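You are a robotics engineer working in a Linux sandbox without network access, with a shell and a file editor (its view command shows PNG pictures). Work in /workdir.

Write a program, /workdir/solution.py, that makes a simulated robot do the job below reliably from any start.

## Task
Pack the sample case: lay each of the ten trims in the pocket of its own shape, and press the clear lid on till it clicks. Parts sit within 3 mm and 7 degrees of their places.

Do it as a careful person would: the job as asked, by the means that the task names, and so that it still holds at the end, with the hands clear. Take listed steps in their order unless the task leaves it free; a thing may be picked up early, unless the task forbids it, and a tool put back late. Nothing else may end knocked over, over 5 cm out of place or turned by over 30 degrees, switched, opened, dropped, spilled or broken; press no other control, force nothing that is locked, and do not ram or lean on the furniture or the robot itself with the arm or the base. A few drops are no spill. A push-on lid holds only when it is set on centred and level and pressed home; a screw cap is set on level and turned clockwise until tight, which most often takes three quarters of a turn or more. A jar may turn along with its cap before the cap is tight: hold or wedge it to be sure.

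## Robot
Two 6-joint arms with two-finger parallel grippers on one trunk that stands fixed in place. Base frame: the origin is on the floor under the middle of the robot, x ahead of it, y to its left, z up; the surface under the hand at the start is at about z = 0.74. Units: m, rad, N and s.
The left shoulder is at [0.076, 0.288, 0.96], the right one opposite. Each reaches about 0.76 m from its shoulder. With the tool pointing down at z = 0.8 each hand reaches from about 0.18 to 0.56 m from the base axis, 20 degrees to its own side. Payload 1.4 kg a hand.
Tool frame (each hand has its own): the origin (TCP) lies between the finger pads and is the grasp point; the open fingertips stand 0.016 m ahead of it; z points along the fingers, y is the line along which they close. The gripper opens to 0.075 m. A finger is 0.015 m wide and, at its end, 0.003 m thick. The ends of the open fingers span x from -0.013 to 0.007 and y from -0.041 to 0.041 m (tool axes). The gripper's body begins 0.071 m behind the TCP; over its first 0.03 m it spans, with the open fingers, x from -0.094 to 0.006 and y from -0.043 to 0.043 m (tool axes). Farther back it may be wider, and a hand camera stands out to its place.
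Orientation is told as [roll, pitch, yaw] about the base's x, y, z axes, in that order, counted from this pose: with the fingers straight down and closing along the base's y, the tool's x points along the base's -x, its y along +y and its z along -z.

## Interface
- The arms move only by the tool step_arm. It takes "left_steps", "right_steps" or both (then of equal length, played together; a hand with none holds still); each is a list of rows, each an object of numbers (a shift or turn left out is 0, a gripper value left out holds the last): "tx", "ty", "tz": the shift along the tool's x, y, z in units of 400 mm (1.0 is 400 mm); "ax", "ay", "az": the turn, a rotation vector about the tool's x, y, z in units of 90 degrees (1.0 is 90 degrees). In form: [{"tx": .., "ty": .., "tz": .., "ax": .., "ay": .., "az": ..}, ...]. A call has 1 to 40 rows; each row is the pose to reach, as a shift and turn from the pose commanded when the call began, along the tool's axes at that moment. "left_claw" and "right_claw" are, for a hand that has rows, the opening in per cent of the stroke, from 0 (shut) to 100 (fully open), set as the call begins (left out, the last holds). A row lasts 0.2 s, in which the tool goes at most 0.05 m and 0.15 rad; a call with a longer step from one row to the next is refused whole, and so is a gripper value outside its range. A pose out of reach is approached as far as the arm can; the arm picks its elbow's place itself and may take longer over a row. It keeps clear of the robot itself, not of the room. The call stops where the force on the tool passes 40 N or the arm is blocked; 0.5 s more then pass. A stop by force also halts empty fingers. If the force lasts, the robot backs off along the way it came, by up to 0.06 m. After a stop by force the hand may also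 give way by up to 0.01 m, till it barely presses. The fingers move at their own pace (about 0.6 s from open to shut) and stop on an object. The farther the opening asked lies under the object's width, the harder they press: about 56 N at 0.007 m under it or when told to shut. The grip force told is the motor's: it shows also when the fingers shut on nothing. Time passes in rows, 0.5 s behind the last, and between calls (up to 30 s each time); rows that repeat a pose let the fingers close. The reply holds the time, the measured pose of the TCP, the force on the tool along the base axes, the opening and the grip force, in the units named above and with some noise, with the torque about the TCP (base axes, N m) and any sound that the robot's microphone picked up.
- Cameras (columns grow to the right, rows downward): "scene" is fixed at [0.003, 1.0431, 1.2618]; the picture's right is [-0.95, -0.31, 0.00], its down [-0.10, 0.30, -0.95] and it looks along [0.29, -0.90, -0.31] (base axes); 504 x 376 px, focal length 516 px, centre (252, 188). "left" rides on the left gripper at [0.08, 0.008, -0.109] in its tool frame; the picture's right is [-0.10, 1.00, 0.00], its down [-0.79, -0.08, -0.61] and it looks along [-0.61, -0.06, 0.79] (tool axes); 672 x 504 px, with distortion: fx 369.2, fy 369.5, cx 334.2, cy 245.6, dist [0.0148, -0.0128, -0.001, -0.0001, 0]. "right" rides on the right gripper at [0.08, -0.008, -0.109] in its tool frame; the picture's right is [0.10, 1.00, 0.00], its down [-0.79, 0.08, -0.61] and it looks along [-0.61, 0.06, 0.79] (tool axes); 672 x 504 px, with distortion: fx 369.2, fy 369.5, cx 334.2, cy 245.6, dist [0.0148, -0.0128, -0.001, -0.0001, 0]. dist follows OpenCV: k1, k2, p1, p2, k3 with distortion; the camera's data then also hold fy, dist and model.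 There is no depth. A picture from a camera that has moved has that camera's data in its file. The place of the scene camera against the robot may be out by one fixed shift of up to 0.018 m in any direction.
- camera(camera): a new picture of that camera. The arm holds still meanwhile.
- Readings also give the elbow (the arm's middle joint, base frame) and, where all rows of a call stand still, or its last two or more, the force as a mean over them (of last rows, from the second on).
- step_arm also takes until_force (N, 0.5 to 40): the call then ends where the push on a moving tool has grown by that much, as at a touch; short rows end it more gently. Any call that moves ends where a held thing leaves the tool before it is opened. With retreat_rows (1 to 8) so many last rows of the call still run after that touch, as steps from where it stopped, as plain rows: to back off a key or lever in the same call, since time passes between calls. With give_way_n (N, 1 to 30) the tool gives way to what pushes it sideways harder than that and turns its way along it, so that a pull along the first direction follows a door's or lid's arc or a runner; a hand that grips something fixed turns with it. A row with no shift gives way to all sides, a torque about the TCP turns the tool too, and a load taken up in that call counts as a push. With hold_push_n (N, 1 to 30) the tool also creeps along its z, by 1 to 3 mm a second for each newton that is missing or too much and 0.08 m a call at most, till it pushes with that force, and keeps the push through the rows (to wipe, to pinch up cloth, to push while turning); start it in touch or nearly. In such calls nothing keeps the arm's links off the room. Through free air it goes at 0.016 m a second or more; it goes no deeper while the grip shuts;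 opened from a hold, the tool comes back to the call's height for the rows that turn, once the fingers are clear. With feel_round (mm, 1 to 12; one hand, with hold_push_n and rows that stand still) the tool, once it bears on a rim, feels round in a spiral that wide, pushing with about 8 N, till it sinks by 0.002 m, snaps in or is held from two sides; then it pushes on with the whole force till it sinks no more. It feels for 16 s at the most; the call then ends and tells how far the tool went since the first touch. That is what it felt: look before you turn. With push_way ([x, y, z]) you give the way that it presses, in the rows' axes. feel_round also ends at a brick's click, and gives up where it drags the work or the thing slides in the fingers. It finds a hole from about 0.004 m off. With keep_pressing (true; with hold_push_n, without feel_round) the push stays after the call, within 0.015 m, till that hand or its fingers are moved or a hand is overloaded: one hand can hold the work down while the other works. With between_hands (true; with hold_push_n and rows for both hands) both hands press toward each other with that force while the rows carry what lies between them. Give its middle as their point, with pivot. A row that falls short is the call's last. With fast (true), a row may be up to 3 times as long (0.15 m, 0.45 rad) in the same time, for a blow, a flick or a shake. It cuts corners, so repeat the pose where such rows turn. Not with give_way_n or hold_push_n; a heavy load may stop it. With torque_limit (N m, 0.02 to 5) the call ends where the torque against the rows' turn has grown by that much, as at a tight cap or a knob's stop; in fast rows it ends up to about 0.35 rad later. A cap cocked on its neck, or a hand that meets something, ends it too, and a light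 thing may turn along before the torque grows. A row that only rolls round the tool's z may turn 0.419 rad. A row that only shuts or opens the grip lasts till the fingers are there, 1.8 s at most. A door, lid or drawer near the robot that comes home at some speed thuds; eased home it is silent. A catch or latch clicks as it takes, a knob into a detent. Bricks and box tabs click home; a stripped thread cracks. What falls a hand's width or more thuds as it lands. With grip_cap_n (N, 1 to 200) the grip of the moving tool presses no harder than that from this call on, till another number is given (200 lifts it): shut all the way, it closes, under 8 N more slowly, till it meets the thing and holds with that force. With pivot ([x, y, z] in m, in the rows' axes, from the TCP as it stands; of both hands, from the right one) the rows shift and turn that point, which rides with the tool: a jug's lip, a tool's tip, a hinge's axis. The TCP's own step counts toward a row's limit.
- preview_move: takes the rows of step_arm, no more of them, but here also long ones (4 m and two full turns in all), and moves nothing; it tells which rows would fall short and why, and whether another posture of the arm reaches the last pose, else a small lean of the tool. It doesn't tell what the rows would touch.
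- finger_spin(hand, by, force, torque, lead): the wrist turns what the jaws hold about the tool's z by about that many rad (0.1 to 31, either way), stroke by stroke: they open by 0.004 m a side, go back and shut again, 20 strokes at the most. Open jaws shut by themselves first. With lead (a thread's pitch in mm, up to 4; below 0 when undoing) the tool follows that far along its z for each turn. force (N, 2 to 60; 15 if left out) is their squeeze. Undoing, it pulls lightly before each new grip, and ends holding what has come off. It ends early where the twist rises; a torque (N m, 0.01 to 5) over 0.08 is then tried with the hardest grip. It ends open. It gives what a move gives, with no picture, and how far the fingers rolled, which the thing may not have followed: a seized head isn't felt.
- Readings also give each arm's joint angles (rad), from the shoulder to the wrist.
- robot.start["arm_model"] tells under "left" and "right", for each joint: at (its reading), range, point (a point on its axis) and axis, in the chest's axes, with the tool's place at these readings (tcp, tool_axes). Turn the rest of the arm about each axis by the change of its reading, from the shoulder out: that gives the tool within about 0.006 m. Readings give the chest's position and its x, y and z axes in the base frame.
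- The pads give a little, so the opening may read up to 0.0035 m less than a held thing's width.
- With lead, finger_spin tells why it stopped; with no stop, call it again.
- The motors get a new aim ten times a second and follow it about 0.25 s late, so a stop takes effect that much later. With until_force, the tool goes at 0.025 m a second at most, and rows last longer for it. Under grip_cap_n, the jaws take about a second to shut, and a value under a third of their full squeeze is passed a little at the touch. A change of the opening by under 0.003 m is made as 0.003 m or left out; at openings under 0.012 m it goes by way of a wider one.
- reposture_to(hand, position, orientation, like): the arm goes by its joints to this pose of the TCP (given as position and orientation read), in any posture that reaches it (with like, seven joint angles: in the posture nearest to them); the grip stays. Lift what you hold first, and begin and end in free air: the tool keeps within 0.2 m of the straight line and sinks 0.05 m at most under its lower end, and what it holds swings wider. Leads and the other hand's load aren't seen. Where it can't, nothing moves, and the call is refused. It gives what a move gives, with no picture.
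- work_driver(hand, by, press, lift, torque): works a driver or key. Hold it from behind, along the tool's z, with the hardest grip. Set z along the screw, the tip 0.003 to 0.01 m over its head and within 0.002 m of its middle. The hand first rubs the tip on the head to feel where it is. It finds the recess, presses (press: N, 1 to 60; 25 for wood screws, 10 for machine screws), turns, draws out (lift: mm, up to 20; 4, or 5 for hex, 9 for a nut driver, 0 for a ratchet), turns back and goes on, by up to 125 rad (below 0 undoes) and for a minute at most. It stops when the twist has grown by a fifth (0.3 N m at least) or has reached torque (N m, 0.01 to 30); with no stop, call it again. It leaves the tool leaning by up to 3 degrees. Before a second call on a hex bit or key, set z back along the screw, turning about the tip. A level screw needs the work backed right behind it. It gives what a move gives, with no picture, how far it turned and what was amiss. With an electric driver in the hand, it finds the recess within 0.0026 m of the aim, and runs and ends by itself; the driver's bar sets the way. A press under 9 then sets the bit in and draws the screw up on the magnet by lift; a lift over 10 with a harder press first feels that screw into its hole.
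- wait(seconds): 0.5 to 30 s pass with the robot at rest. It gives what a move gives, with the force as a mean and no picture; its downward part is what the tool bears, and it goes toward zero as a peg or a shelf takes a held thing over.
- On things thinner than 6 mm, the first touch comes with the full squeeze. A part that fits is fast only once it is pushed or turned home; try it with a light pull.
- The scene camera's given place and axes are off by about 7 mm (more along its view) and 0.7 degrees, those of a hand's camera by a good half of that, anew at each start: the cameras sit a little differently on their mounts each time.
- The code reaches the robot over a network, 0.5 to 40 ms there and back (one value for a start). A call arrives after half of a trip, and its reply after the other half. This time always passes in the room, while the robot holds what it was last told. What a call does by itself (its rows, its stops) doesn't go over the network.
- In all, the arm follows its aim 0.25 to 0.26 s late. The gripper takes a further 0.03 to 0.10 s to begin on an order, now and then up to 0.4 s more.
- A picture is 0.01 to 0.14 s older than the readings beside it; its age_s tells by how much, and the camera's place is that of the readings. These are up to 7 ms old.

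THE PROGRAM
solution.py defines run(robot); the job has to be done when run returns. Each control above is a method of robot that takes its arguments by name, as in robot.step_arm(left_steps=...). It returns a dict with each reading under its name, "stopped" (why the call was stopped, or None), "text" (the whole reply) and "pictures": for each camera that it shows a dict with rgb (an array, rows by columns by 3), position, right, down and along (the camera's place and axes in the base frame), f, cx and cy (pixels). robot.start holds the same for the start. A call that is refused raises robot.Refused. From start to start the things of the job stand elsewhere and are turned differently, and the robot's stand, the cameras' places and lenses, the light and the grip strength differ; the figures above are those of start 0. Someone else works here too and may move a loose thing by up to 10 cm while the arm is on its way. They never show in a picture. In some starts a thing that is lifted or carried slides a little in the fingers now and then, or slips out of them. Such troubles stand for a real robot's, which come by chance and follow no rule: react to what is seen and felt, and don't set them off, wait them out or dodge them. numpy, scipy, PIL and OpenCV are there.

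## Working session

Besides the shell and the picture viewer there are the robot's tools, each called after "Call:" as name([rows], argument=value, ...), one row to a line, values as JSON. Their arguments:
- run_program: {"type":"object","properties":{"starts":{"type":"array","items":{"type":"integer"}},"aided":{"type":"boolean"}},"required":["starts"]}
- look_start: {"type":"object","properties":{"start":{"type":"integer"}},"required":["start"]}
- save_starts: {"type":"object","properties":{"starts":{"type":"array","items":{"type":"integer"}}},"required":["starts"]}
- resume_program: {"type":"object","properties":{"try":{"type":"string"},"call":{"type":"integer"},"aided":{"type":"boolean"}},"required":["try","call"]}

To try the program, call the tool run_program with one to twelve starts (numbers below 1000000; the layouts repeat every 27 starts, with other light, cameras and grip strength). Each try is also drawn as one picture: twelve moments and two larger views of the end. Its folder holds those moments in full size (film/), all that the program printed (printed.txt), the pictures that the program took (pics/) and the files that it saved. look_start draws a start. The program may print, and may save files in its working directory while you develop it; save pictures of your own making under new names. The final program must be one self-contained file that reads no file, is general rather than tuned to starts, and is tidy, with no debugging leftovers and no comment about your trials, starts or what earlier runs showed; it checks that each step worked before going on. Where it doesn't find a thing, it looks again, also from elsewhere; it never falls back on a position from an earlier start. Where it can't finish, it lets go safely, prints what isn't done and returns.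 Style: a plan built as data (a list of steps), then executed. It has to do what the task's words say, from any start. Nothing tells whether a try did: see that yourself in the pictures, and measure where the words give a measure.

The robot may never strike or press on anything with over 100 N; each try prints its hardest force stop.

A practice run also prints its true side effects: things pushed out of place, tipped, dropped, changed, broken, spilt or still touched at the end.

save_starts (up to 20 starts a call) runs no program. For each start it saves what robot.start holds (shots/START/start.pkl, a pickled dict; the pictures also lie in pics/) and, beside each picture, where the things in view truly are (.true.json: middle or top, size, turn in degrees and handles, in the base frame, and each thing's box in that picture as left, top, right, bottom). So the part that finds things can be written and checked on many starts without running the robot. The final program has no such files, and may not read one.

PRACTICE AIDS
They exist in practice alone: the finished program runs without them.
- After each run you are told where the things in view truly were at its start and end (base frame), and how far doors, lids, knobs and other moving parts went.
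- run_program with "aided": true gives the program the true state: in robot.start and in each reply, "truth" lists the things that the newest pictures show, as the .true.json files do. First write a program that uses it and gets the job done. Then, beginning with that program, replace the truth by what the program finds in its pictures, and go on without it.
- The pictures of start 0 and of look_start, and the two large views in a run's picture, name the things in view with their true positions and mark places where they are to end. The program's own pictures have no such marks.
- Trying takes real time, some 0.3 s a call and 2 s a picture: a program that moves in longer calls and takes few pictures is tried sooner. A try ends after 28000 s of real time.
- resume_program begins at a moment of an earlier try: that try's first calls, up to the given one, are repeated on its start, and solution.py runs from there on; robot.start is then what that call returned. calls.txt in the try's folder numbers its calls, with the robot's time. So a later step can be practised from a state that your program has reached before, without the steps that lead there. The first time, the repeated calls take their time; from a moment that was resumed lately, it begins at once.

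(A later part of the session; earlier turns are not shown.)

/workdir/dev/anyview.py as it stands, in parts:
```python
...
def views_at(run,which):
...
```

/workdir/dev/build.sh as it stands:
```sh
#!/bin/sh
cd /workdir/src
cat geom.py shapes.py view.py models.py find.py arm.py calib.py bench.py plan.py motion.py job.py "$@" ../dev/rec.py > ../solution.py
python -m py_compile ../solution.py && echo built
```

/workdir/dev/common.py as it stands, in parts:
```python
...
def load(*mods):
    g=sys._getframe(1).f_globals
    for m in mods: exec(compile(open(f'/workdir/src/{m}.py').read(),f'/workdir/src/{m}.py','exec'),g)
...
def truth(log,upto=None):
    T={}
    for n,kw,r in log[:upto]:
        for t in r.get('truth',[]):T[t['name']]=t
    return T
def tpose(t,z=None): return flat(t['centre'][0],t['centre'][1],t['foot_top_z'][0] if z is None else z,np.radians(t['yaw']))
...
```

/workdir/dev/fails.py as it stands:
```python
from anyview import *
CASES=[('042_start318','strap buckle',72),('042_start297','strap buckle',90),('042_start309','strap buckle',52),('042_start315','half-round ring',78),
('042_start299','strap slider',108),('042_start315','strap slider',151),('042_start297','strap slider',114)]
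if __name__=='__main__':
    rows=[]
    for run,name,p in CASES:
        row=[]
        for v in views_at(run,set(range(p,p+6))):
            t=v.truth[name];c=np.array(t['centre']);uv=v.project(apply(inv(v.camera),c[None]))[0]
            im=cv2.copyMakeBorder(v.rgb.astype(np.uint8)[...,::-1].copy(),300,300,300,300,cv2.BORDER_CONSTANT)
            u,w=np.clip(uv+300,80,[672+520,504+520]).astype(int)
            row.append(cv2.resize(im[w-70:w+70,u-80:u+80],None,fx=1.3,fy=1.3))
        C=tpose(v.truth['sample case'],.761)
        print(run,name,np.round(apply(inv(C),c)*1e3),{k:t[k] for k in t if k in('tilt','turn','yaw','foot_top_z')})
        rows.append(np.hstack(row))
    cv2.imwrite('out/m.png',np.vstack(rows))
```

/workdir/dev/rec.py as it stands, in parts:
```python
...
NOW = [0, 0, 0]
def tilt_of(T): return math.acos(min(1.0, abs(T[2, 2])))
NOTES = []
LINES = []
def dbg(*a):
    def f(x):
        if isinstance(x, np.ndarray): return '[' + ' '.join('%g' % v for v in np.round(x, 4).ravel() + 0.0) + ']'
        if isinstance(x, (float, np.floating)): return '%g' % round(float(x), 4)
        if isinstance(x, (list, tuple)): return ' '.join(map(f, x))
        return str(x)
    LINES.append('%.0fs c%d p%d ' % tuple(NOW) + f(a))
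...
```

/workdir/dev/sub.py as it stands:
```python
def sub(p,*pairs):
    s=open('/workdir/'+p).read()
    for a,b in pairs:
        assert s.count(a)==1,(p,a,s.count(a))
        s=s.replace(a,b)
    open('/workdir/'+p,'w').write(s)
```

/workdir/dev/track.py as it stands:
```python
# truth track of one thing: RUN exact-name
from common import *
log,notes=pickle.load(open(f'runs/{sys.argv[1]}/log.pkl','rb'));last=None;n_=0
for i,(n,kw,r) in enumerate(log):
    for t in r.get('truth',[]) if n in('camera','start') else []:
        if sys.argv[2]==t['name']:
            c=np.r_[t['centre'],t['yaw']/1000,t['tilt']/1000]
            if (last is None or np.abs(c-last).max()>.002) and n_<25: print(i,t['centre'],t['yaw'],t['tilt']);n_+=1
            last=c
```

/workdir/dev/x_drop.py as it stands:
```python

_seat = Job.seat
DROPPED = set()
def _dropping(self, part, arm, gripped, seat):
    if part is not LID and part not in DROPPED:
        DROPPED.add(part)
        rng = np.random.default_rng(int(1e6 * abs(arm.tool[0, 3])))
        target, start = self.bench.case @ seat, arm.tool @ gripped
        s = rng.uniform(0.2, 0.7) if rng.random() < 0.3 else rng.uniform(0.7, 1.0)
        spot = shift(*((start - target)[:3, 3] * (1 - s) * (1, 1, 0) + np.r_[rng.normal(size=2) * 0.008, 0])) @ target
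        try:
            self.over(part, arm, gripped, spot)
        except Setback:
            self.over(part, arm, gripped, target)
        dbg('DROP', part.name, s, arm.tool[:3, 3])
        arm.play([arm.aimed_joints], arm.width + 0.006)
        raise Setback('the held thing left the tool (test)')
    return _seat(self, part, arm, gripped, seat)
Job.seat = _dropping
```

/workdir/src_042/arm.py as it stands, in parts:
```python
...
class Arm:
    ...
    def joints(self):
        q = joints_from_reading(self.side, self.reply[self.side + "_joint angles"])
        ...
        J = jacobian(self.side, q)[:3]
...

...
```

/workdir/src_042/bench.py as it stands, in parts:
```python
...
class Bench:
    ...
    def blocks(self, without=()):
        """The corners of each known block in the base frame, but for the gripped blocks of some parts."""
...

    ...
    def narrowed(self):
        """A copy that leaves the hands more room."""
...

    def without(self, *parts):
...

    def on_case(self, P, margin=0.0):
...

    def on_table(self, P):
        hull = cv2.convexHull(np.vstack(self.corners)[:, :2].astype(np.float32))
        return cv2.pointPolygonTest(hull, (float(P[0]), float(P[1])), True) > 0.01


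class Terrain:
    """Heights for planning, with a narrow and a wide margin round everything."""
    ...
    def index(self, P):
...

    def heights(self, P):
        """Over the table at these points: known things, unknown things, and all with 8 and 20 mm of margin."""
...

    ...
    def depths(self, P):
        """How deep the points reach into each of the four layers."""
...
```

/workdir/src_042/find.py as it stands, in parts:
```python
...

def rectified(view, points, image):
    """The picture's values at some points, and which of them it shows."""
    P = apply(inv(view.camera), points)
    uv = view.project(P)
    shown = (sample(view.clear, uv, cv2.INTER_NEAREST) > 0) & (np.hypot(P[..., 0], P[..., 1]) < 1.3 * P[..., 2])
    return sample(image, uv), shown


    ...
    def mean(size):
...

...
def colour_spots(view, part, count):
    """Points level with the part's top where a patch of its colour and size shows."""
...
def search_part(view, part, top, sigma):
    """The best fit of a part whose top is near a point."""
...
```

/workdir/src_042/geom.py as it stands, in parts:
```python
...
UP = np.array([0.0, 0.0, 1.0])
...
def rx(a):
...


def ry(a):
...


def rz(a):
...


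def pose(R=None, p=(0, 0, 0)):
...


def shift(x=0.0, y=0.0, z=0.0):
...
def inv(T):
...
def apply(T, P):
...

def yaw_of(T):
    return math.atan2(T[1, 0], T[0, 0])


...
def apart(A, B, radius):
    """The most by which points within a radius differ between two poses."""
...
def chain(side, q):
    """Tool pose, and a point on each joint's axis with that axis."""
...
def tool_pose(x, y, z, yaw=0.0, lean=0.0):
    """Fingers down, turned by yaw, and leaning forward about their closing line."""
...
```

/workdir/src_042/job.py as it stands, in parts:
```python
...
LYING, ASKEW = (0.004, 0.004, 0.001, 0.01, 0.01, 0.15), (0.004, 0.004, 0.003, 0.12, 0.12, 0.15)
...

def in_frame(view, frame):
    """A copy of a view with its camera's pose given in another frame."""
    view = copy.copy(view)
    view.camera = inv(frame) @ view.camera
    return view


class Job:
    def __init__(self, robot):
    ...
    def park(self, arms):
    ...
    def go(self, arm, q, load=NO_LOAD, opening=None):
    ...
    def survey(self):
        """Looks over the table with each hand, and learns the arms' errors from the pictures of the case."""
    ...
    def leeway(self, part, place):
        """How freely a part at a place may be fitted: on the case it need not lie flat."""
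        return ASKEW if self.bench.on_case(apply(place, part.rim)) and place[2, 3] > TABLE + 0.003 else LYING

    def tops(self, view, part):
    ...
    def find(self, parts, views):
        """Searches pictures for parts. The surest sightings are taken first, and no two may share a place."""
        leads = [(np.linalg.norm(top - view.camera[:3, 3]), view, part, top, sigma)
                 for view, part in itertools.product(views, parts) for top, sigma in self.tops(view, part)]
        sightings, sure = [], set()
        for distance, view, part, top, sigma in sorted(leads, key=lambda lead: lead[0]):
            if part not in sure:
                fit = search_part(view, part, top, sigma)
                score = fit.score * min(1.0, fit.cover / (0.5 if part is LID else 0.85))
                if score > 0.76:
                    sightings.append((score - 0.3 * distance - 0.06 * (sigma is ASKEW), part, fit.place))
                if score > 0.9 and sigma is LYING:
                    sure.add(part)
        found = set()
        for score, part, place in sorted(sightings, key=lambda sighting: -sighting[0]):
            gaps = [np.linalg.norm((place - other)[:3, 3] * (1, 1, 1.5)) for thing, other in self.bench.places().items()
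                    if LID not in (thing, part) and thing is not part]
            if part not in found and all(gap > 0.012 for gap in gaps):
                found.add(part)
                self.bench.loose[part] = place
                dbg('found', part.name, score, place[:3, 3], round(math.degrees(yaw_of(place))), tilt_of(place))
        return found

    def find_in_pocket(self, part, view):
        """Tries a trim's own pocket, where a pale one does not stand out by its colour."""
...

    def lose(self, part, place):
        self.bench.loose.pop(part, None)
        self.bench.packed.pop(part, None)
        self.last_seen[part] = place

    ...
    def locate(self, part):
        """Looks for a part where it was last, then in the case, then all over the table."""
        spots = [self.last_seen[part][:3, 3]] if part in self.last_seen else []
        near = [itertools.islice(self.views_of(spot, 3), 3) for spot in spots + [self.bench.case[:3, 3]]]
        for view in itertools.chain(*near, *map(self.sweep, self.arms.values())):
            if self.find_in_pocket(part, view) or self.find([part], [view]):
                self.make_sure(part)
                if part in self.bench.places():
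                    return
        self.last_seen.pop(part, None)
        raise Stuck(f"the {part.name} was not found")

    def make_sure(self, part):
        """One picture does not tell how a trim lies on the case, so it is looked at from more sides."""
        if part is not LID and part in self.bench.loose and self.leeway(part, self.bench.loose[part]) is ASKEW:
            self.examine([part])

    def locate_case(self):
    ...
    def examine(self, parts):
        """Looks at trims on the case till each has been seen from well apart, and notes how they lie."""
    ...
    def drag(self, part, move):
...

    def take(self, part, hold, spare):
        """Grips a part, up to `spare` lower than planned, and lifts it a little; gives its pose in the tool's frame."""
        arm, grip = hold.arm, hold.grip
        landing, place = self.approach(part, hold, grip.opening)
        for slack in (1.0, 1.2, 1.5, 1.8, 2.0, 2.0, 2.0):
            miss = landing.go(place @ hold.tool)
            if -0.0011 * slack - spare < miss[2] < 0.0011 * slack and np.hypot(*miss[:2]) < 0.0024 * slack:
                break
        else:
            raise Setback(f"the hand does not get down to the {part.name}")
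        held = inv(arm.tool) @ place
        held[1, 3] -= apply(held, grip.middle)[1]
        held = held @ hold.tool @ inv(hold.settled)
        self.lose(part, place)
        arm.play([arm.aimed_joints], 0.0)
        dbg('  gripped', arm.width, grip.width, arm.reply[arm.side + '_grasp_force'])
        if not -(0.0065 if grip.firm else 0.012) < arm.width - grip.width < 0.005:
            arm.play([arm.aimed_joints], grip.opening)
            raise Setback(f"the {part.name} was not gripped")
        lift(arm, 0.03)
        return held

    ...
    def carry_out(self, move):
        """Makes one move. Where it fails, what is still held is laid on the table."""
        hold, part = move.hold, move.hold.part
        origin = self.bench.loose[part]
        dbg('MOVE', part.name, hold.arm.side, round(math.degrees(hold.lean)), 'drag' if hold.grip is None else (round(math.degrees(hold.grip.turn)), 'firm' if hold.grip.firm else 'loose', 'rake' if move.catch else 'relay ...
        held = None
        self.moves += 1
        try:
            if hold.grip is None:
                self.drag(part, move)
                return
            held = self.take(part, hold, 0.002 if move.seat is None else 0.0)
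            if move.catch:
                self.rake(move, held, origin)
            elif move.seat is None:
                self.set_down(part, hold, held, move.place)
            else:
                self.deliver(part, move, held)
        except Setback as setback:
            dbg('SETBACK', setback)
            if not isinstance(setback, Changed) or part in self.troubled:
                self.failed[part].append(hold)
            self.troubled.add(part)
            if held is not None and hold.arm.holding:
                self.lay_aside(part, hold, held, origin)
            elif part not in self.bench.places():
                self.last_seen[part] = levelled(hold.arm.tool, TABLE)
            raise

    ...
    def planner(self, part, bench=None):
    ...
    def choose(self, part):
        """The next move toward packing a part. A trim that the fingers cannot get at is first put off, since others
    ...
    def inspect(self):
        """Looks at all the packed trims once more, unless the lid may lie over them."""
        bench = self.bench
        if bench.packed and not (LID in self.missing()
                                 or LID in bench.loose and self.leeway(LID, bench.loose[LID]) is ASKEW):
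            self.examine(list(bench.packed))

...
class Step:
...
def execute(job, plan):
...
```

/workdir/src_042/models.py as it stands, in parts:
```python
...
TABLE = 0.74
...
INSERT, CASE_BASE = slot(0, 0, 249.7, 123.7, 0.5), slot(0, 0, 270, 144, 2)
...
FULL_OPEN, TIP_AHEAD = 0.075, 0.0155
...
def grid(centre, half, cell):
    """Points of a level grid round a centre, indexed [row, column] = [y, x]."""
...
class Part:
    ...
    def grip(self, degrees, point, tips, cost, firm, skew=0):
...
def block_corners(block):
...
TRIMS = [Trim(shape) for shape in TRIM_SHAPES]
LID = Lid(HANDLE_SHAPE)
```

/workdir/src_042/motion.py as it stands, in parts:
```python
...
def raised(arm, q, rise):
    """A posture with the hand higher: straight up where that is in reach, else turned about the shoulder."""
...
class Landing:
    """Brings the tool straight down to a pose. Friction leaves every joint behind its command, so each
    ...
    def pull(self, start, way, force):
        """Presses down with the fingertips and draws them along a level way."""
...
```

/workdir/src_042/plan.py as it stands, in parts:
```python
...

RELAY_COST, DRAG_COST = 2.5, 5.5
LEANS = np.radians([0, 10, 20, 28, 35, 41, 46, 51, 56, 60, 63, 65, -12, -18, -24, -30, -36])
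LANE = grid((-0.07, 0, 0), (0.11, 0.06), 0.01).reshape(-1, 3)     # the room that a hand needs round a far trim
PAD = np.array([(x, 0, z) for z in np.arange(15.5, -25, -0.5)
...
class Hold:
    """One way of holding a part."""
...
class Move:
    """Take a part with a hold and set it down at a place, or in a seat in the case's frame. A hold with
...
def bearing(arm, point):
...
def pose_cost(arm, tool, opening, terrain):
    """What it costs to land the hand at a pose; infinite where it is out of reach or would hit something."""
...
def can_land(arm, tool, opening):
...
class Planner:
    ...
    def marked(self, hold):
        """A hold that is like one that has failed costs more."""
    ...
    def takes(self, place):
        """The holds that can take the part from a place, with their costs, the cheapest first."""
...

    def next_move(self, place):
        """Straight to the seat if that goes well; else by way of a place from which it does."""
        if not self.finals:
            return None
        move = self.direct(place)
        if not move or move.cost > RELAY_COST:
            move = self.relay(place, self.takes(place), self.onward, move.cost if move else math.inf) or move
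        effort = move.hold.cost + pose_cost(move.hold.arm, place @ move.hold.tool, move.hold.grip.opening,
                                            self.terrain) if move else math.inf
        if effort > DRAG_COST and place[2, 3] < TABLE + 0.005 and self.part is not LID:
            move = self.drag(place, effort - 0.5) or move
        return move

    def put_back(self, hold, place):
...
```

```bash
cd /workdir && grep -n "def yaw_of" -B1 -A4 src/geom.py && cat > /tmp/p.py <<'E'
from sub import sub
sub('src/geom.py',("def yaw_of(", '''def tilt_of(T):
    return math.acos(min(1.0, abs(T[2, 2])))


def yaw_of('''))
sub('dev/rec.py',("def tilt_of(T): return math.acos(min(1.0, abs(T[2, 2])))\n",""))
sub('src/job.py',
('''def in_frame(view, frame):
    """A copy of a view with its camera's pose given in another frame."""
    view = copy.copy(view)
    view.camera = inv(frame) @ view.camera
    return view


''',''),
('''        return ASKEW if self.bench.on_case(apply(place, part.rim)) and place[2, 3] > TABLE + 0.003 else LYING
''','''        return ASKEW if self.bench.rests_on_case(part, place) or tilt_of(place) > 0.1 else LYING
'''),
('''            gaps = [np.linalg.norm((place - other)[:3, 3] * (1, 1, 1.5)) for thing, other in self.bench.places().items()
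                    if LID not in (thing, part) and thing is not part]
            if part not in found and all(gap > 0.012 for gap in gaps):
''','''            if part not in found and not self.bench.is_taken(part, place):
'''),
('''    def lose(self, part, place):''','''    def scour(self, part, views):
        """Places, the likeliest first, where a trim seems to lean, to stand on its side or to lie on the insert."""
        on_insert = grid(UP * part.height / 2, INSERT.max(0) / 1000, 0.03).reshape(-1, 3)
        fits = []
        for view in views:
            frames = [shift(*spot) @ slant for spot in colour_spots(view, part, 2) for slant in SLANTS]
            frames += [self.bench.case @ shift(*spot) for spot in on_insert]
            fits += [search_aslant(view, part, frame, ASKEW) for frame in frames if faces(view, frame)]
        fits = [fit for fit in fits if fit.score > 0.8 and fit.cover > 0.85 and not self.bench.is_taken(part, fit.place)]
        places = []
        for fit in sorted(fits, key=lambda fit: -fit.score):
            if all(apart(fit.place, place, 0.0) > 0.012 for place in places):
                places.append(fit.place)
                dbg('scoured', part.name, fit.score, fit.place[:3, 3], tilt_of(fit.place))
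        return places

    def lose(self, part, place):'''),
('''        for view in itertools.chain(*near, *map(self.sweep, self.arms.values())):
            if self.find_in_pocket(part, view) or self.find([part], [view]):
                self.make_sure(part)
                if part in self.bench.places():
                    return
''','''        views = []
        for view in itertools.chain(*near, *map(self.sweep, self.arms.values())):
            views.append(view)
            if (self.find_in_pocket(part, view) or self.find([part], [view])) and self.make_sure(part):
                return
        for place in self.scour(part, views)[:3] if part is not LID else ():
            self.bench.loose[part] = place
            if self.make_sure(part):
                return
'''),
('''        """One picture does not tell how a trim lies on the case, so it is looked at from more sides."""
        if part is not LID and part in self.bench.loose and self.leeway(part, self.bench.loose[part]) is ASKEW:
            self.examine([part])
''','''        """Whether a part's place is known. One picture does not tell how a trim lies on the case, so it is
        looked at from more sides first."""
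        bench, place = self.bench, self.bench.loose.get(part)
        if part is not LID and place is not None and bench.rests_on_case(part, place) and tilt_of(place) < ON_SIDE:
            self.examine([part])
        return part in bench.places()
'''),
('''            self.make_sure(part)
            if part not in bench.places():
                self.locate(part)
''','''            if not self.make_sure(part):
                self.locate(part)
'''),
('''    def take(self, part, hold, spare):''','''    def topple(self, part, move):
        arm, place = move.hold.arm, self.bench.loose[part]
        tool = place @ move.hold.tool
        landing = Landing(arm, tool, part.CLEAR, self.heights())
        self.go(arm, raised(arm, landing.joints(tool), 0.06), opening=0.0)
        for rise in (0.012, 0.0):
            landing.go(shift(z=rise) @ tool)
        self.lose(part, shift(*move.way) @ place)
        landing.pull(tool, move.way, 0.0)

    def take(self, part, hold, spare):'''),
('''                self.drag(part, move)
                return''','''                (self.topple if tilt_of(origin) > LEANING else self.drag)(part, move)
                return'''),
('''or LID in bench.loose and self.leeway(LID, bench.loose[LID]) is ASKEW):''','''or LID in bench.loose and bench.rests_on_case(LID, bench.loose[LID])):'''),
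)
sub('src/bench.py',
('''    def on_table(self, P):''','''    def rests_on_case(self, part, place):
        return self.on_case(apply(place, part.rim)) and place[2, 3] > TABLE + 0.003

    def is_taken(self, part, place):
        """Whether another trim is where this one is said to be."""
        return any(np.linalg.norm((place - other)[:3, 3] * (1, 1, 1.5)) < 0.012
                   for thing, other in self.places().items() if LID not in (thing, part) and thing is not part)

    def on_table(self, P):'''))
sub('src/find.py',
('''def rectified(view, points, image):''','''SLANTS = [pose(rz(2 * math.pi * i / count) @ rx(tilt))
          for tilt, count in ((0.0, 1), (0.35, 6), (0.75, 10), (1.15, 12), (math.pi / 2, 14)) for i in range(count)]


def in_frame(view, frame):
    """A copy of a view with its camera's pose given in another frame."""
    view = copy.copy(view)
    view.camera = inv(frame) @ view.camera
    return view


def rectified(view, points, image):'''))
open('src/find.py','a').write('''

def faces(view, frame):
    """Whether a picture shows a frame's origin from close by, and from the side to which its z points."""
    eye = apply(inv(frame), view.camera[:3, 3])
    return np.linalg.norm(eye) < min(0.4, eye[2] / 0.3) and rectified(view, frame[None, :3, 3], view.clear)[1][0]


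def search_aslant(view, part, frame, sigma):
    """The best fit of a part whose middle is near a frame's origin and whose top faces along that frame's z."""
    fit = search_part(in_frame(view, frame), part, UP * part.height / 2, sigma)
    return replace(fit, place=frame @ fit.place)
''')
sub('src/plan.py',
('''RELAY_COST, DRAG_COST = 2.5, 5.5
''','''RELAY_COST, DRAG_COST = 2.5, 5.5
LEANING, ON_SIDE = 0.2, 0.9     # tilts of a trim
'''),
('''    def next_move(self, place):
        """Straight to the seat if that goes well; else by way of a place from which it does."""
        if not self.finals:
            return None
''','''    def topple(self, place):
        """The cheapest push with the shut fingertips on a tilted trim's crest, toward where it has room to fall."""
        part, terrain, others = self.part, Terrain(self.bench), Terrain(self.bench.without(self.part))
        corners = apply(place, block_corners(part.blocks[0]))
        crest, moves = corners[corners[:, 2] > corners[:, 2].max() - 0.006], []
        for arm, side, turn, lean in itertools.product(self.arms, (-1, 1), np.linspace(-1.5, 1.5, 7), LEANS):
            way = side * rz(math.atan2(place[1, 2], place[0, 2]))[:, 0]
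            x, y, _ = crest.mean(0) - way * (np.ptp(crest @ way) / 2 + 0.013)
            tool = tool_pose(x, y, crest[:, 2].max() - 0.007, bearing(arm, (x, y)) + turn, lean) @ shift(z=-TIP_AHEAD)
            stop, fallen = shift(*0.035 * way) @ tool, part.body + (x, y, corners[:, 2].min()) + 0.04 * way
            hold = self.marked(Hold(part, arm, None, lean, inv(place) @ tool, lean ** 2))
            cost = hold.cost + max(pose_cost(arm, tool, 0.0, terrain), pose_cost(arm, stop, 0.0, others))
            if cost < math.inf and can_land(arm, tool, 0.0) and can_land(arm, stop, 0.0):
                moves.append(Move(hold, cost + 200 * max(others.depths(fallen)[2], 0), way=0.035 * way))
        return min(moves, key=lambda move: move.cost, default=None)

    def next_move(self, place):
        """Straight to the seat if that goes well; else by way of a place from which it does."""
        if not self.finals:
            return None
        if self.part is not LID and tilt_of(place) > ON_SIDE:
            return self.topple(place)
'''),
('''        if effort > DRAG_COST and place[2, 3] < TABLE + 0.005 and self.part is not LID:
            move = self.drag(place, effort - 0.5) or move
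        return move
''','''        if effort < DRAG_COST or self.part is LID:
            return move
        if tilt_of(place) > LEANING:
            return move or self.topple(place)
        return place[2, 3] < TABLE + 0.005 and self.drag(place, effort - 0.5) or move
'''))
E
PYTHONPATH=$PYTHONPATH:dev python /tmp/p.py && cat > dev/scour.py <<'E'
from fails import *
import time
def job_at(run,v,without):
    log,notes=pickle.load(open(f'/workdir/runs/{run}/log.pkl','rb'))
    N=[n for n in notes if n[0]=='bench'][-1][3]
    class R: start=log[0][2]
    job=Job(R);b=job.bench;b.relief,b.upright=N['relief'],N['upright']
    for s,a in job.arms.items(): a.errors,a.eye,a.white=N['arms'][s]
    C=tpose(v.truth['sample case'],.761)
    b.case=min((C,C@pose(rz(math.pi))),key=lambda T:apart(T,N['case'],.1))
    for p in TRIMS+[LID]:
        n='sample case lid' if p is LID else p.name
        if p is not without and n in v.truth: b.loose[p]=tpose(v.truth[n],v.truth[n]['foot_top_z'][0])
    b.corners=b.blocks()
    return job
if __name__=='__main__':
  for run,name,p in (CASES+[('042_start309','oval cord lock',28)])[int(sys.argv[1])::2]:
    part=[t for t in TRIMS if t.name==name][0]
    views=list(views_at(run,set(range(p+1,p+23))));v=views[-1];job=job_at(run,v,part);c=np.array(v.truth[name]['centre'])
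    out=[];globals()['dbg']=None
    import anyview; anyview.dbg=lambda *a: out.append(a)
    t0=time.time();places=job.scour(part,views)
    print(run[4:],name,'true tilt',v.truth[name].get('tilt'),[(round(float(o[2]),2),round(math.degrees(o[4])),round(1e3*np.linalg.norm(apply(P,UP*part.height/2)-c))) for o,P in zip(out,places)],round(time.time()-t0),'s',flush=True)
    if places:
        job.bench.loose[part]=places[0];m=job.choose(part)
        print('   move',m and (m.hold.arm.side,round(math.degrees(m.hold.lean)),m.hold.grip and (round(math.degrees(m.hold.grip.turn)),m.hold.grip.firm),round(m.cost,1),m.way,m.seat is not None),flush=True)
E
(PYTHONPATH=$PYTHONPATH:dev python dev/scour.py 0 > /tmp/s0 2>&1 & PYTHONPATH=$PYTHONPATH:dev python dev/scour.py 1 > /tmp/s1 2>&1; wait); cat /tmp/s0 /tmp/s1 | sed 's/np.float[0-9]*//g' | cut -c1-220
```

```text
70-
71:def yaw_of(T):
72-    return math.atan2(T[1, 0], T[0, 0])
73-
74-
75-def flat(x, y, z, yaw):
start318 strap buckle true tilt 16 [(0.93, 15, 1)] 74 s
   move ('left', 0, (0, True), (0.0), None, True)
start309 strap buckle true tilt 160 [(0.93, 21, 3), (0.85, 3, 51)] 91 s
   move ('left', 0, (90, True), (0.4), None, True)
start299 strap slider true tilt 0 [(1.0, 0, 1)] 58 s
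   move ('left', 0, (90, True), (0.0), None, True)
start297 strap slider true tilt 90 [] 47 s
start297 strap buckle true tilt 20 [(0.92, 19, 2)] 80 s
   move ('left', 10, (0, True), (0.3), None, True)
start315 half-round ring true tilt 90 [(0.94, 90, 2)] 62 s
   move ('left', -12, None, (4.7), array([-0.035, -0.003, -0.   ]), False)
start315 strap slider true tilt 0 [(1.0, 1, 1)] 48 s
   move ('right', 0, (90, True), (0.0), None, True)
start309 oval cord lock true tilt 92 [] 19 s
```

```bash
cd /workdir && cat dev/mkresume.py; for x in "318 strap buckle" "315 half-round ring" "315 strap slider" "299 strap slider" "297 strap buckle" "309 strap buckle"; do set -- $x; s=$1; shift; grep -A1 "DROP $*" runs/042_start$s/dbg.txt | cut -c1-110; done; sed -n 1,3p runs/042_start315/calls.txt
```

```text
# mkresume.py RUN CALL : writes dev/x_state.py (survey replaced by the state of that try); build with ../dev/x_state.py
from common import *
import base64,zlib
load('geom','shapes','view','models')
run,call=sys.argv[1],int(sys.argv[2])
log,notes=pickle.load(open(f'runs/{run}/log.pkl','rb'))
ks=[n[3] for n in notes if n[0]=='bench'];k=dict(ks[0]);T=truth(log,call+1)
C=tpose(T['sample case'],.761)
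if apart(C,k['case'],1)>1.5: C=C@pose(rz(math.pi))
k['case']=C;k['loose']={};k['packed']=[]
for p in TRIMS+[LID]:
    P=tpose(T['sample case lid' if p is LID else p.name])
    if p is not LID and abs(P[2,3]-.756)<.001: k['packed'].append(p.name)
    else: k['loose'][p.name]=P
k={a:(b.tolist() if isinstance(b,np.ndarray) else b) for a,b in k.items()}
k['loose']={a:b.tolist() for a,b in k['loose'].items()};k['arms']={s:[x.tolist() for x in v] for s,v in k['arms'].items()}
blob=base64.b64encode(zlib.compress(json.dumps(k).encode())).decode()
open('dev/x_state.py','w').write(f'''

def _survey(self):
    import json, base64, zlib
    k = json.loads(zlib.decompress(base64.b64decode("{blob}")))
    b = self.bench; b.relief = np.array(k['relief'], np.float32); b.upright = np.array(k['upright'], np.float32); b.case = np.array(k['case'])
    for p in TRIMS + [LID]:
        if p.name in k['packed']: b.packed[p] = p.seats[0]
        else: b.loose[p] = np.array(k['loose'][p.name])
    for s, a in self.arms.items(): a.errors, a.eye, a.white = map(np.array, k['arms'][s])
    b.corners = b.blocks() + [np.array([(.3,-.3,.74),(.3,.3,.74),(.7,.25,.74),(.7,-.25,.74)])]
    keep('bench', relief=b.relief, case=b.case, loose={{p.name: T for p, T in b.loose.items()}}, arms={{s: (a.errors, a.eye, a.white) for s, a in self.arms.items()}})
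Job.survey = _survey
''')
print(len(k['packed']),list(k['loose']))
484s c345 p72 DROP strap buckle 0.3205 [0.347 0.1354 0.8239]
485s c347 p72 SETBACK the held thing left the tool (test)
549s c377 p78 DROP half-round ring 0.7612 [0.2626 -0.038 0.8366]
550s c379 p78 SETBACK the held thing left the tool (test)
1105s c791 p151 DROP strap slider 0.9393 [0.3683 -0.1302 0.8259]
1106s c793 p151 SETBACK the held thing left the tool (test)
753s c552 p108 DROP strap slider 0.9616 [0.3991 0.1085 0.8228]
754s c554 p108 SETBACK the held thing left the tool (test)
632s c443 p90 DROP strap buckle 0.7202 [0.4057 0.1349 0.8212]
633s c445 p90 SETBACK the held thing left the tool (test)
312s c221 p52 DROP strap buckle 0.4191 [0.3479 0.2386 0.8272]
313s c223 p52 SETBACK the held thing left the tool (test)
1 0.1 s preview_move
2 4.2 s step_arm
3 4.9 s reposture_to
```

```bash
cd /workdir && cat > dev/x_only.py <<'E'

def run(robot):
    job = Job(robot); job.survey()
    for part in [p for p in TRIMS if p.name in ONLY]:
        job.lose(part, job.bench.loose[part])
        execute(job, [Step(part.name, functools.partial(job.pack, part))] * 2)
    job.park(job.arms.values())
    print([p.name for p in job.bench.packed])
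E
PYTHONPATH=$PYTHONPATH:dev python dev/mkresume.py 042_start315 381 && echo 'ONLY=["half-round ring"]' >> dev/x_state.py && dev/build.sh ../dev/x_state.py ../dev/x_only.py; sed -n 377,384p runs/042_start315/calls.txt
```

```text
4 ['strap buckle', 'strap slider', 'oval cord lock', 'strap hook', 'half-round ring', 'ladder lock', 'lid']
built
377 549.0 s step_arm
378 549.0 s preview_move
379 550.3 s step_arm
380 550.4 s preview_move
381 557.1 s step_arm
382 557.1 s preview_move
383 558.0 s step_arm
384 558.8 s reposture_to
```

Call:
resume_program(try="042_start315", call=381, aided=true)

```text
start 315: the program ran to its end; ended at 1071 s after 325 calls; force stops 0; side effects: none; picture: runs/044_start315/film.png
truly, at the start (base frame, m): sample case middle [0.33, -0.06, 0.75], turned -90.0 degrees; strap buckle middle [0.495, 0.156, 0.746], turned 150.0 degrees; round ring middle [0.355, -0.318, 0.745], turned -77.0 degrees; wedge cord lock middle [0.227, -0.235, 0.746], turned 71.0 degrees; strap slider middle [0.536, 0.27, 0.745], turned 113.0 degrees; triangle ring middle [0.242, -0.289, 0.745], turned 85.0 degrees; oval cord lock middle [0.437, 0.108, 0.746], turned 102.0 degrees; strap hook middle [0.451, -0.243, 0.745], turned 160.0 degrees; half-round ring middle [0.211, 0.002, 0.745], turned 26.0 degrees; ladder lock middle [0.54, -0.252, 0.745], turned 7.0 degrees; bell cord end middle [0.25, 0.111, 0.747], turned 89.0 degrees; sample case lid middle [0.607, -0.035, 0.764], turned 49.0 degrees; drum hood middle [0.285, -0.387, 0.75], turned -90.0 degrees; baffle ring middle [0.38, -0.41, 0.749], turned -90.0 degrees; separator drum middle [0.471, -0.408, 0.776], turned -140.0 degrees; red toggle button middle [0.276, 0.251,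 0.759], turned -90.0 degrees
truly, at the end (base frame, m): sample case middle [0.33, -0.06, 0.75], turned -90.0 degrees; strap buckle middle [0.495, 0.156, 0.746], turned 150.0 degrees; round ring middle [0.362, -0.01, 0.761], turned -68.0 degrees; wedge cord lock middle [0.36, -0.06, 0.762], turned -90.0 degrees; strap slider middle [0.536, 0.27, 0.745], turned 113.0 degrees; triangle ring middle [0.364, -0.16, 0.761], turned -90.0 degrees; oval cord lock middle [0.437, 0.108, 0.746], turned 102.0 degrees; strap hook middle [0.451, -0.243, 0.745], turned 160.0 degrees; half-round ring middle [0.253, -0.041, 0.754], turned -90.0 degrees; ladder lock middle [0.54, -0.252, 0.745], turned 7.0 degrees; bell cord end middle [0.298, -0.16, 0.763], turned -90.0 degrees; sample case lid middle [0.607, -0.035, 0.764], turned 49.0 degrees; floor disc middle [0.252, -0.473, 0.745], turned -90.0 degrees; spring holder middle [0.28, 0.44, 0.744], turned -90.0 degrees; rotor middle [0.258, -0.551, 0.747], turned -70.0 degrees; toggle spring middle [0.28, 0.386, 0.753], turned -90.0 degrees
half-round ring: the half-round ring cannot be reached yet
half-round ring: the half-round ring cannot be reached yet
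['round ring', 'wedge cord lock', 'triangle ring', 'bell cord end']
```

```bash
cd /workdir; grep -v landed runs/044_start315/dbg.txt | cut -c1-150 | head -50; PYTHONPATH=$PYTHONPATH:dev python dev/track.py 044_start315 "half-round ring" | cut -c1-160 | head -20
```

```text
563s c5 p0   sync True [-1 -1 1 -1 -2 -2]
612s c34 p6   sync True [-2 7 -13 15 0 -2]
647s c67 p14   sync True [0 6 -9 16 -1 2]
681s c99 p22 scoured half-round ring 0.931 [0.2196 -0.0412 0.7482] 1.5633
681s c99 p22 MOVE half-round ring left 0 drag 8.2227
718s c102 p22   sync True [0 6 -13 16 0 5]
747s c117 p22   sync True [0 2 -7 14 -2 -3]
796s c146 p28   sync True [0 6 9 -3 0 5]
830s c179 p36   sync True [3 6 -8 12 -4 3]
864s c211 p44 scoured half-round ring 1 [0.2541 -0.0411 0.7463] 0.8754
864s c211 p44 scoured half-round ring 0.9013 [0.2568 -0.0364 0.7579] 0.9145
896s c214 p45   case 1 1144 [0.4 0.1 0.8 2.7 3.2 -1.5]
902s c217 p46   case 0.95 650 [0.8 -0.9 -0.4 -2.2 -0.6 1.4]
902s c217 p46   seated half-round ring 2 0.98 0.95 1 [-18.8 -42 -4.8 892.2 5 -6.3] False
902s c217 p46 FAILED half-round ring the half-round ring cannot be reached yet
948s c244 p52   sync True [-2 9 -16 18 0 5]
982s c277 p60   sync True [-3 3 -5 14 -3 4]
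1016s c309 p68 scoured half-round ring 0.9868 [0.2572 -0.0418 0.7482] 0.8827
1049s c312 p69   case 0.98 812 [-1.1 0.2 0.2 0.3 5.1 -0.7]
1054s c315 p70   case 0.95 642 [0.9 0.1 -0.2 -2.4 -0.6 1.2]
1058s c318 p71   case 0.99 873 [0.3 0.3 -0.4 -2 -4.5 -0.6]
1058s c318 p71   seated half-round ring 3 0.94 0.94 1 [-18.9 -42 -5.2 892.5 2.6 -3.8] False
1058s c318 p71 FAILED half-round ring the half-round ring cannot be reached yet
10 [0.228, -0.041, 0.754] -86.0 90
122 [0.253, -0.041, 0.754] -90.0 51
```

```bash
cd /workdir && cat > dev/lean.py <<'E'
from scour import *
def leaning(job,part,rng,tilt):
    C=job.bench.case;side=rng.integers(4);half=(.135,.072)[side%2];along=rng.uniform(-1,1)*(.072,.135)[side%2]
    # frame at the base's top edge: x outward
    F=C@pose(rz(side*math.pi/2))@shift(half,along,-.010)
    yaw=rng.choice([0,90,180,270])+rng.normal()*8
    R=ry(tilt)@rz(math.radians(yaw));rim=part.rim@R.T
    low=rim[rim[:,2].argmin()]
    foot=np.array([.011/math.tan(tilt),0,-.011])
    return F@pose(R,foot-low*(1,0,1))
if __name__=='__main__':
  k=int(sys.argv[1]);rng=np.random.default_rng(k);res=collections.Counter()
  for run,p in [('042_start315',151),('042_start299',108),('042_start318',72),('042_start297',90)][k::2]:
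    v=next(views_at(run,{p}))
    for i in range(30):
        part=TRIMS[i%10];job=job_at(run,v,part);tilt=(25,38,51)[i//10]+rng.uniform(-5,5)
        place=leaning(job,part,rng,math.radians(tilt))
        if Terrain(job.bench.narrowed()).depths(apply(place,part.body))[[0,1]].max()>.012 or place[0,3]<.2: continue
        job.bench.loose[part]=place;m=job.choose(part)
        kind='none' if m is None else 'topple' if m.hold.grip is None else 'grip'
        res[(25,38,51)[i//10],kind]+=1
        if kind!='grip': print(run[4:],part.name,round(tilt),np.round(place[:3,3],3),np.round(place[:2,2],1),kind,flush=True)
  print(sorted(res.items()))
E
(PYTHONPATH=$PYTHONPATH:dev python dev/lean.py 0 > /tmp/s0 2>&1 & PYTHONPATH=$PYTHONPATH:dev python dev/lean.py 1 > /tmp/s1 2>&1; wait); cat /tmp/s0 /tmp/s1 | sed 's/np.float[0-9]*//g' | cut -c1-220
```

```text
start315 triangle ring 38 [0.257 0.013 0.75 ] [-0.6  0. ] none
start315 oval cord lock 37 [0.256 0.05  0.75 ] [-0.6  0. ] topple
start315 strap hook 36 [0.254 0.021 0.748] [-0.6  0. ] topple
start315 strap buckle 54 [ 0.395 -0.052  0.76 ] [0.8 0. ] none
start315 half-round ring 46 [ 0.259 -0.091  0.752] [-0.7  0. ] topple
start315 ladder lock 53 [0.4   0.01  0.754] [0.8 0. ] topple
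start315 bell cord end 55 [0.404 0.032 0.749] [0.8 0. ] none
start318 triangle ring 40 [0.207 0.162 0.751] [-0.   0.6] topple
start318 strap buckle 49 [ 0.205 -0.02   0.753] [-0.8 -0. ] none
start318 round ring 52 [ 0.207 -0.098  0.753] [-0.8 -0. ] none
start318 triangle ring 55 [ 0.337 -0.103  0.752] [ 0.  -0.8] topple
start318 oval cord lock 55 [ 0.348 -0.084  0.753] [0.8 0. ] none
start318 strap hook 55 [0.269 0.161 0.755] [-0.   0.8] topple
start318 half-round ring 53 [0.342 0.088 0.753] [0.8 0. ] none
start318 bell cord end 48 [0.27  0.166 0.749] [-0.   0.7] none
[((25, 'grip'), 16), ((38, 'grip'), 13), ((38, 'none'), 1), ((38, 'topple'), 3), ((51, 'grip'), 9), ((51, 'none'), 7), ((51, 'topple'), 4)]
start299 strap buckle 53 [0.45  0.212 0.754] [0.8 0. ] none
start299 round ring 54 [0.45  0.228 0.754] [0.8 0. ] none
start299 oval cord lock 53 [0.433 0.002 0.748] [ 0.  -0.8] none
start299 strap hook 54 [0.445 0.152 0.761] [0.8 0. ] topple
start299 half-round ring 56 [0.345 0.007 0.754] [ 0.  -0.8] topple
start297 strap buckle 37 [ 0.263 -0.044  0.755] [-0.6  0. ] topple
start297 oval cord lock 40 [0.252 0.068 0.746] [-0.6  0. ] none
start297 ladder lock 37 [0.261 0.118 0.753] [-0.6  0. ] topple
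start297 bell cord end 37 [0.254 0.091 0.748] [-0.6  0. ] none
start297 strap buckle 52 [ 0.372 -0.138  0.76 ] [ 0.  -0.8] none
start297 round ring 55 [ 0.345 -0.143  0.754] [ 0.  -0.8] topple
start297 wedge cord lock 54 [0.262 0.105 0.756] [-0.8  0. ] none
start297 triangle ring 46 [ 0.258 -0.057  0.751] [-0.7  0. ] none
start297 half-round ring 46 [ 0.4   -0.093  0.753] [0.7 0. ] none
start297 ladder lock 51 [ 0.263 -0.133  0.757] [-0.8  0. ] none
start297 bell cord end 53 [0.267 0.126 0.75 ] [0.  0.8] none
[((25, 'grip'), 17), ((38, 'grip'), 16), ((38, 'none'), 2), ((38, 'topple'), 2), ((51, 'grip'), 8), ((51, 'none'), 9), ((51, 'topple'), 3)]
```

```bash
cd /workdir && cat > dev/lean2.py <<'E'
from lean import *
k=int(sys.argv[1]);rng=np.random.default_rng(k);res=collections.Counter()
for run,p in [('042_start315',151),('042_start299',108),('042_start318',72),('042_start297',90)][k::2]:
    v=next(views_at(run,{p}))
    for i in range(20):
        part=TRIMS[i%10];job=job_at(run,v,part);tilt=(40,53)[i//10]+rng.uniform(-5,5)
        place=leaning(job,part,rng,math.radians(tilt))
        if Terrain(job.bench.narrowed()).depths(apply(place,part.body))[[0,1]].max()>.012 or place[0,3]<.2: continue
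        job.bench.loose[part]=place;P=job.planner(part,job.bench.narrowed());base=list(P.holds);row=[]
        up=place[2,:3];hill=up*(1,1,0)/np.linalg.norm(up[:2])
        for name,d in (('0',up*0),('up4',up*.004),('up7',up*.007),('hill6',hill*.006),('hill10',hill*.010),('down5',-hill*.005)):
            P.holds=[replace(h,tool=shift(*d)@h.tool) for h in base if h.grip.cost<4]
            t=P.takes(place);row.append((name,len(t),round(float(t[0][0]),1) if t else None));res[name]+=bool(t)
        res['n']+=1
        print(part.name[:8],round(tilt),np.round(place[:2,2],1),[r[1:] for r in row],flush=True)
print(res)
E
(PYTHONPATH=$PYTHONPATH:dev python dev/lean2.py 0 > /tmp/s0 2>&1 & PYTHONPATH=$PYTHONPATH:dev python dev/lean2.py 1 > /tmp/s1 2>&1; wait); cat /tmp/s0 /tmp/s1 | sed 's/np.float[0-9]*//g' | grep -E "\[\(0,|Counter" | cut -c1-200
```

```text
strap ho 41 [-0.7  0. ] [(0, None), (0, None), (0, None), (0, None), (0, None), (0, None)]
triangle 53 [-0.8  0. ] [(0, None), (0, None), (0, None), (0, None), (0, None), (0, None)]
oval cor 52 [-0.8  0. ] [(0, None), (0, None), (0, None), (0, None), (1, 7.3), (0, None)]
strap ho 51 [-0.8  0. ] [(0, None), (0, None), (0, None), (0, None), (0, None), (0, None)]
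half-rou 35 [-0.6 -0. ] [(0, None), (4, 3.5), (6, 2.9), (2, 4.1), (6, 3.3), (0, None)]
wedge co 49 [-0.8 -0. ] [(0, None), (0, None), (0, None), (0, None), (0, None), (0, None)]
triangle 56 [-0.8 -0. ] [(0, None), (0, None), (0, None), (0, None), (0, None), (0, None)]
strap ho 52 [ 0.  -0.8] [(0, None), (1, 1.9), (2, 0.9), (1, 1.8), (3, 1.0), (0, None)]
bell cor 57 [-0.8 -0. ] [(0, None), (0, None), (0, None), (0, None), (0, None), (0, None)]
Counter({'n': 39, 'hill10': 33, 'up4': 32, 'up7': 32, 'hill6': 32, '0': 30, 'down5': 29})
half-rou 56 [-0.8  0. ] [(0, None), (0, None), (0, None), (0, None), (0, None), (0, None)]
strap bu 42 [0.7 0. ] [(0, None), (0, None), (0, None), (0, None), (14, 2.6), (0, None)]
round ri 43 [0.7 0. ] [(0, None), (0, None), (4, 3.5), (30, 2.7), (54, 1.6), (0, None)]
wedge co 39 [-0.6  0. ] [(0, None), (0, None), (0, None), (0, None), (0, None), (0, None)]
ladder l 38 [-0.6  0. ] [(0, None), (4, 3.5), (8, 2.9), (4, 3.6), (4, 3.1), (0, None)]
strap bu 54 [0.8 0. ] [(0, None), (7, 3.1), (21, 1.1), (22, 1.2), (30, 1.1), (0, None)]
strap sl 58 [-0.8  0. ] [(0, None), (0, None), (0, None), (0, None), (0, None), (0, None)]
triangle 54 [0.8 0. ] [(0, None), (0, None), (0, None), (0, None), (0, None), (0, None)]
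half-rou 53 [-0.8  0. ] [(0, None), (0, None), (0, None), (0, None), (0, None), (0, None)]
bell cor 50 [-0.8  0. ] [(0, None), (0, None), (0, None), (0, None), (0, None), (0, None)]
Counter({'n': 39, 'hill10': 33, 'hill6': 32, 'up4': 31, 'up7': 31, '0': 29, 'down5': 27})
```

```bash
cd /workdir && python - <<'E'
s=open('src/plan.py').read()
a=s.index('    def topple(self, place):');b=s.index('    def next_move(self, place):')
s=s[:a]+'''    def topple(self, place):
        """The cheapest push with the shut fingertips that may make a tilted trim fall flat: at best
        on its crest, square to its faces, and toward where it has room."""
        part, terrain, others = self.part, Terrain(self.bench), Terrain(self.bench.without(self.part))
        rims, moves = apply(place, np.r_[part.rim, part.rim + UP * part.height]), []
        low, high = rims[:, 2].min(), rims[:, 2].max()
        for aslant, depth in itertools.product(np.radians(range(0, 360, 45)), (0.007, 0.013)):
            way = rz(math.atan2(place[1, 2], place[0, 2]) + aslant)[:, 0]
            band = rims[np.abs(rims[:, 2] - high + depth - 0.003) < 0.005]
            x, y, _ = band.mean(0) - way * (np.ptp(band @ way) / 2 + 0.013)
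            fallen = part.body + (x, y, low) + 0.04 * way
            doubt = 200 * max(others.depths(fallen)[2], 0) + 100 * depth + 3 * math.sin(aslant) ** 2
            for arm, turn, lean in itertools.product(self.arms, np.linspace(-1.5, 1.5, 7), LEANS):
                tool = tool_pose(x, y, high - depth, bearing(arm, (x, y)) + turn, lean) @ shift(z=-TIP_AHEAD)
                stop = shift(*0.03 * way) @ tool
                hold = self.marked(Hold(part, arm, None, lean, inv(place) @ tool, lean ** 2))
                cost = hold.cost + max(pose_cost(arm, tool, 0.0, terrain), pose_cost(arm, stop, 0.0, others))
                if cost < math.inf and can_land(arm, tool, 0.0) and can_land(arm, stop, 0.0):
                    moves.append(Move(hold, cost + doubt, way=0.03 * way))
        return min(moves, key=lambda move: move.cost, default=None)

'''+s[b:]
open('src/plan.py','w').write(s)
E
sed -i "s/np.round(place\[:2,2\],1),kind,flush/np.round(place[:2,2],1),kind,m and (round(float(m.cost),1),np.round(m.way[:2]\/.03,1)),flush/" dev/lean.py
time (PYTHONPATH=$PYTHONPATH:dev python dev/lean.py 0 > /tmp/s0 2>&1 & PYTHONPATH=$PYTHONPATH:dev python dev/lean.py 1 > /tmp/s1 2>&1; wait); cat /tmp/s0 /tmp/s1 | sed 's/np.float[0-9]*//g;s/array//g' | cut -c1-160
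```

```text
start315 triangle ring 38 [0.257 0.013 0.75 ] [-0.6  0. ] topple (8.4, ([0.7, 0.7]))
start315 oval cord lock 37 [0.256 0.05  0.75 ] [-0.6  0. ] topple (3.1, ([-1.,  0.]))
start315 strap hook 36 [0.254 0.021 0.748] [-0.6  0. ] topple (7.9, ([0., 1.]))
start315 strap buckle 54 [ 0.395 -0.052  0.76 ] [0.8 0. ] topple (5.0, ([1., 0.]))
start315 half-round ring 46 [ 0.259 -0.091  0.752] [-0.7  0. ] topple (4.9, ([-1.,  0.]))
start315 ladder lock 53 [0.4   0.01  0.754] [0.8 0. ] topple (4.9, ([1., 0.]))
start315 bell cord end 55 [0.404 0.032 0.749] [0.8 0. ] topple (6.6, ([-1.,  0.]))
start318 triangle ring 40 [0.207 0.162 0.751] [-0.   0.6] topple (3.1, ([-0.,  1.]))
start318 strap buckle 49 [ 0.205 -0.02   0.753] [-0.8 -0. ] topple (6.4, ([-0.7, -0.7]))
start318 round ring 52 [ 0.207 -0.098  0.753] [-0.8 -0. ] topple (5.1, ([-1., -0.]))
start318 triangle ring 55 [ 0.337 -0.103  0.752] [ 0.  -0.8] topple (2.9, ([ 0., -1.]))
start318 oval cord lock 55 [ 0.348 -0.084  0.753] [0.8 0. ] topple (3.1, ([1., 0.]))
start318 strap hook 55 [0.269 0.161 0.755] [-0.   0.8] topple (4.9, ([-0.,  1.]))
start318 half-round ring 53 [0.342 0.088 0.753] [0.8 0. ] topple (6.4, ([ 0.7, -0.7]))
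start318 bell cord end 48 [0.27  0.166 0.749] [-0.   0.7] topple (4.9, ([-0.7,  0.7]))
[((25, 'grip'), 16), ((38, 'grip'), 13), ((38, 'topple'), 4), ((51, 'grip'), 9), ((51, 'topple'), 11)]
start299 strap buckle 53 [0.45  0.212 0.754] [0.8 0. ] topple (5.6, ([1., 0.]))
start299 round ring 54 [0.45  0.228 0.754] [0.8 0. ] topple (7.8, ([0.7, 0.7]))
start299 oval cord lock 53 [0.433 0.002 0.748] [ 0.  -0.8] topple (4.6, ([-0.7, -0.7]))
start299 strap hook 54 [0.445 0.152 0.761] [0.8 0. ] topple (5.0, ([1., 0.]))
start299 half-round ring 56 [0.345 0.007 0.754] [ 0.  -0.8] topple (2.9, ([ 0., -1.]))
start297 strap buckle 37 [ 0.263 -0.044  0.755] [-0.6  0. ] topple (5.1, ([-1.,  0.]))
start297 oval cord lock 40 [0.252 0.068 0.746] [-0.6  0. ] topple (6.7, ([0.7, 0.7]))
start297 ladder lock 37 [0.261 0.118 0.753] [-0.6  0. ] topple (4.9, ([-1.,  0.]))
start297 bell cord end 37 [0.254 0.091 0.748] [-0.6  0. ] topple (6.7, ([-0., -1.]))
start297 strap buckle 52 [ 0.372 -0.138  0.76 ] [ 0.  -0.8] topple (5.9, ([ 0., -1.]))
start297 round ring 55 [ 0.345 -0.143  0.754] [ 0.  -0.8] topple (4.9, ([ 0., -1.]))
start297 wedge cord lock 54 [0.262 0.105 0.756] [-0.8  0. ] topple (3.1, ([-1.,  0.]))
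start297 triangle ring 46 [ 0.258 -0.057  0.751] [-0.7  0. ] topple (5.0, ([-1.,  0.]))
start297 half-round ring 46 [ 0.4   -0.093  0.753] [0.7 0. ] topple (5.6, ([1., 0.]))
start297 ladder lock 51 [ 0.263 -0.133  0.757] [-0.8  0. ] topple (4.9, ([-1.,  0.]))
start297 bell cord end 53 [0.267 0.126 0.75 ] [0.  0.8] topple (3.1, ([0., 1.]))
[((25, 'grip'), 17), ((38, 'grip'), 16), ((38, 'topple'), 4), ((51, 'grip'), 8), ((51, 'topple'), 12)]
real	3m35.849s
user	6m39.187s
sys	0m0.520s
```

```bash
cd /workdir && dev/build.sh ../dev/x_drop.py
```

```text
built
```

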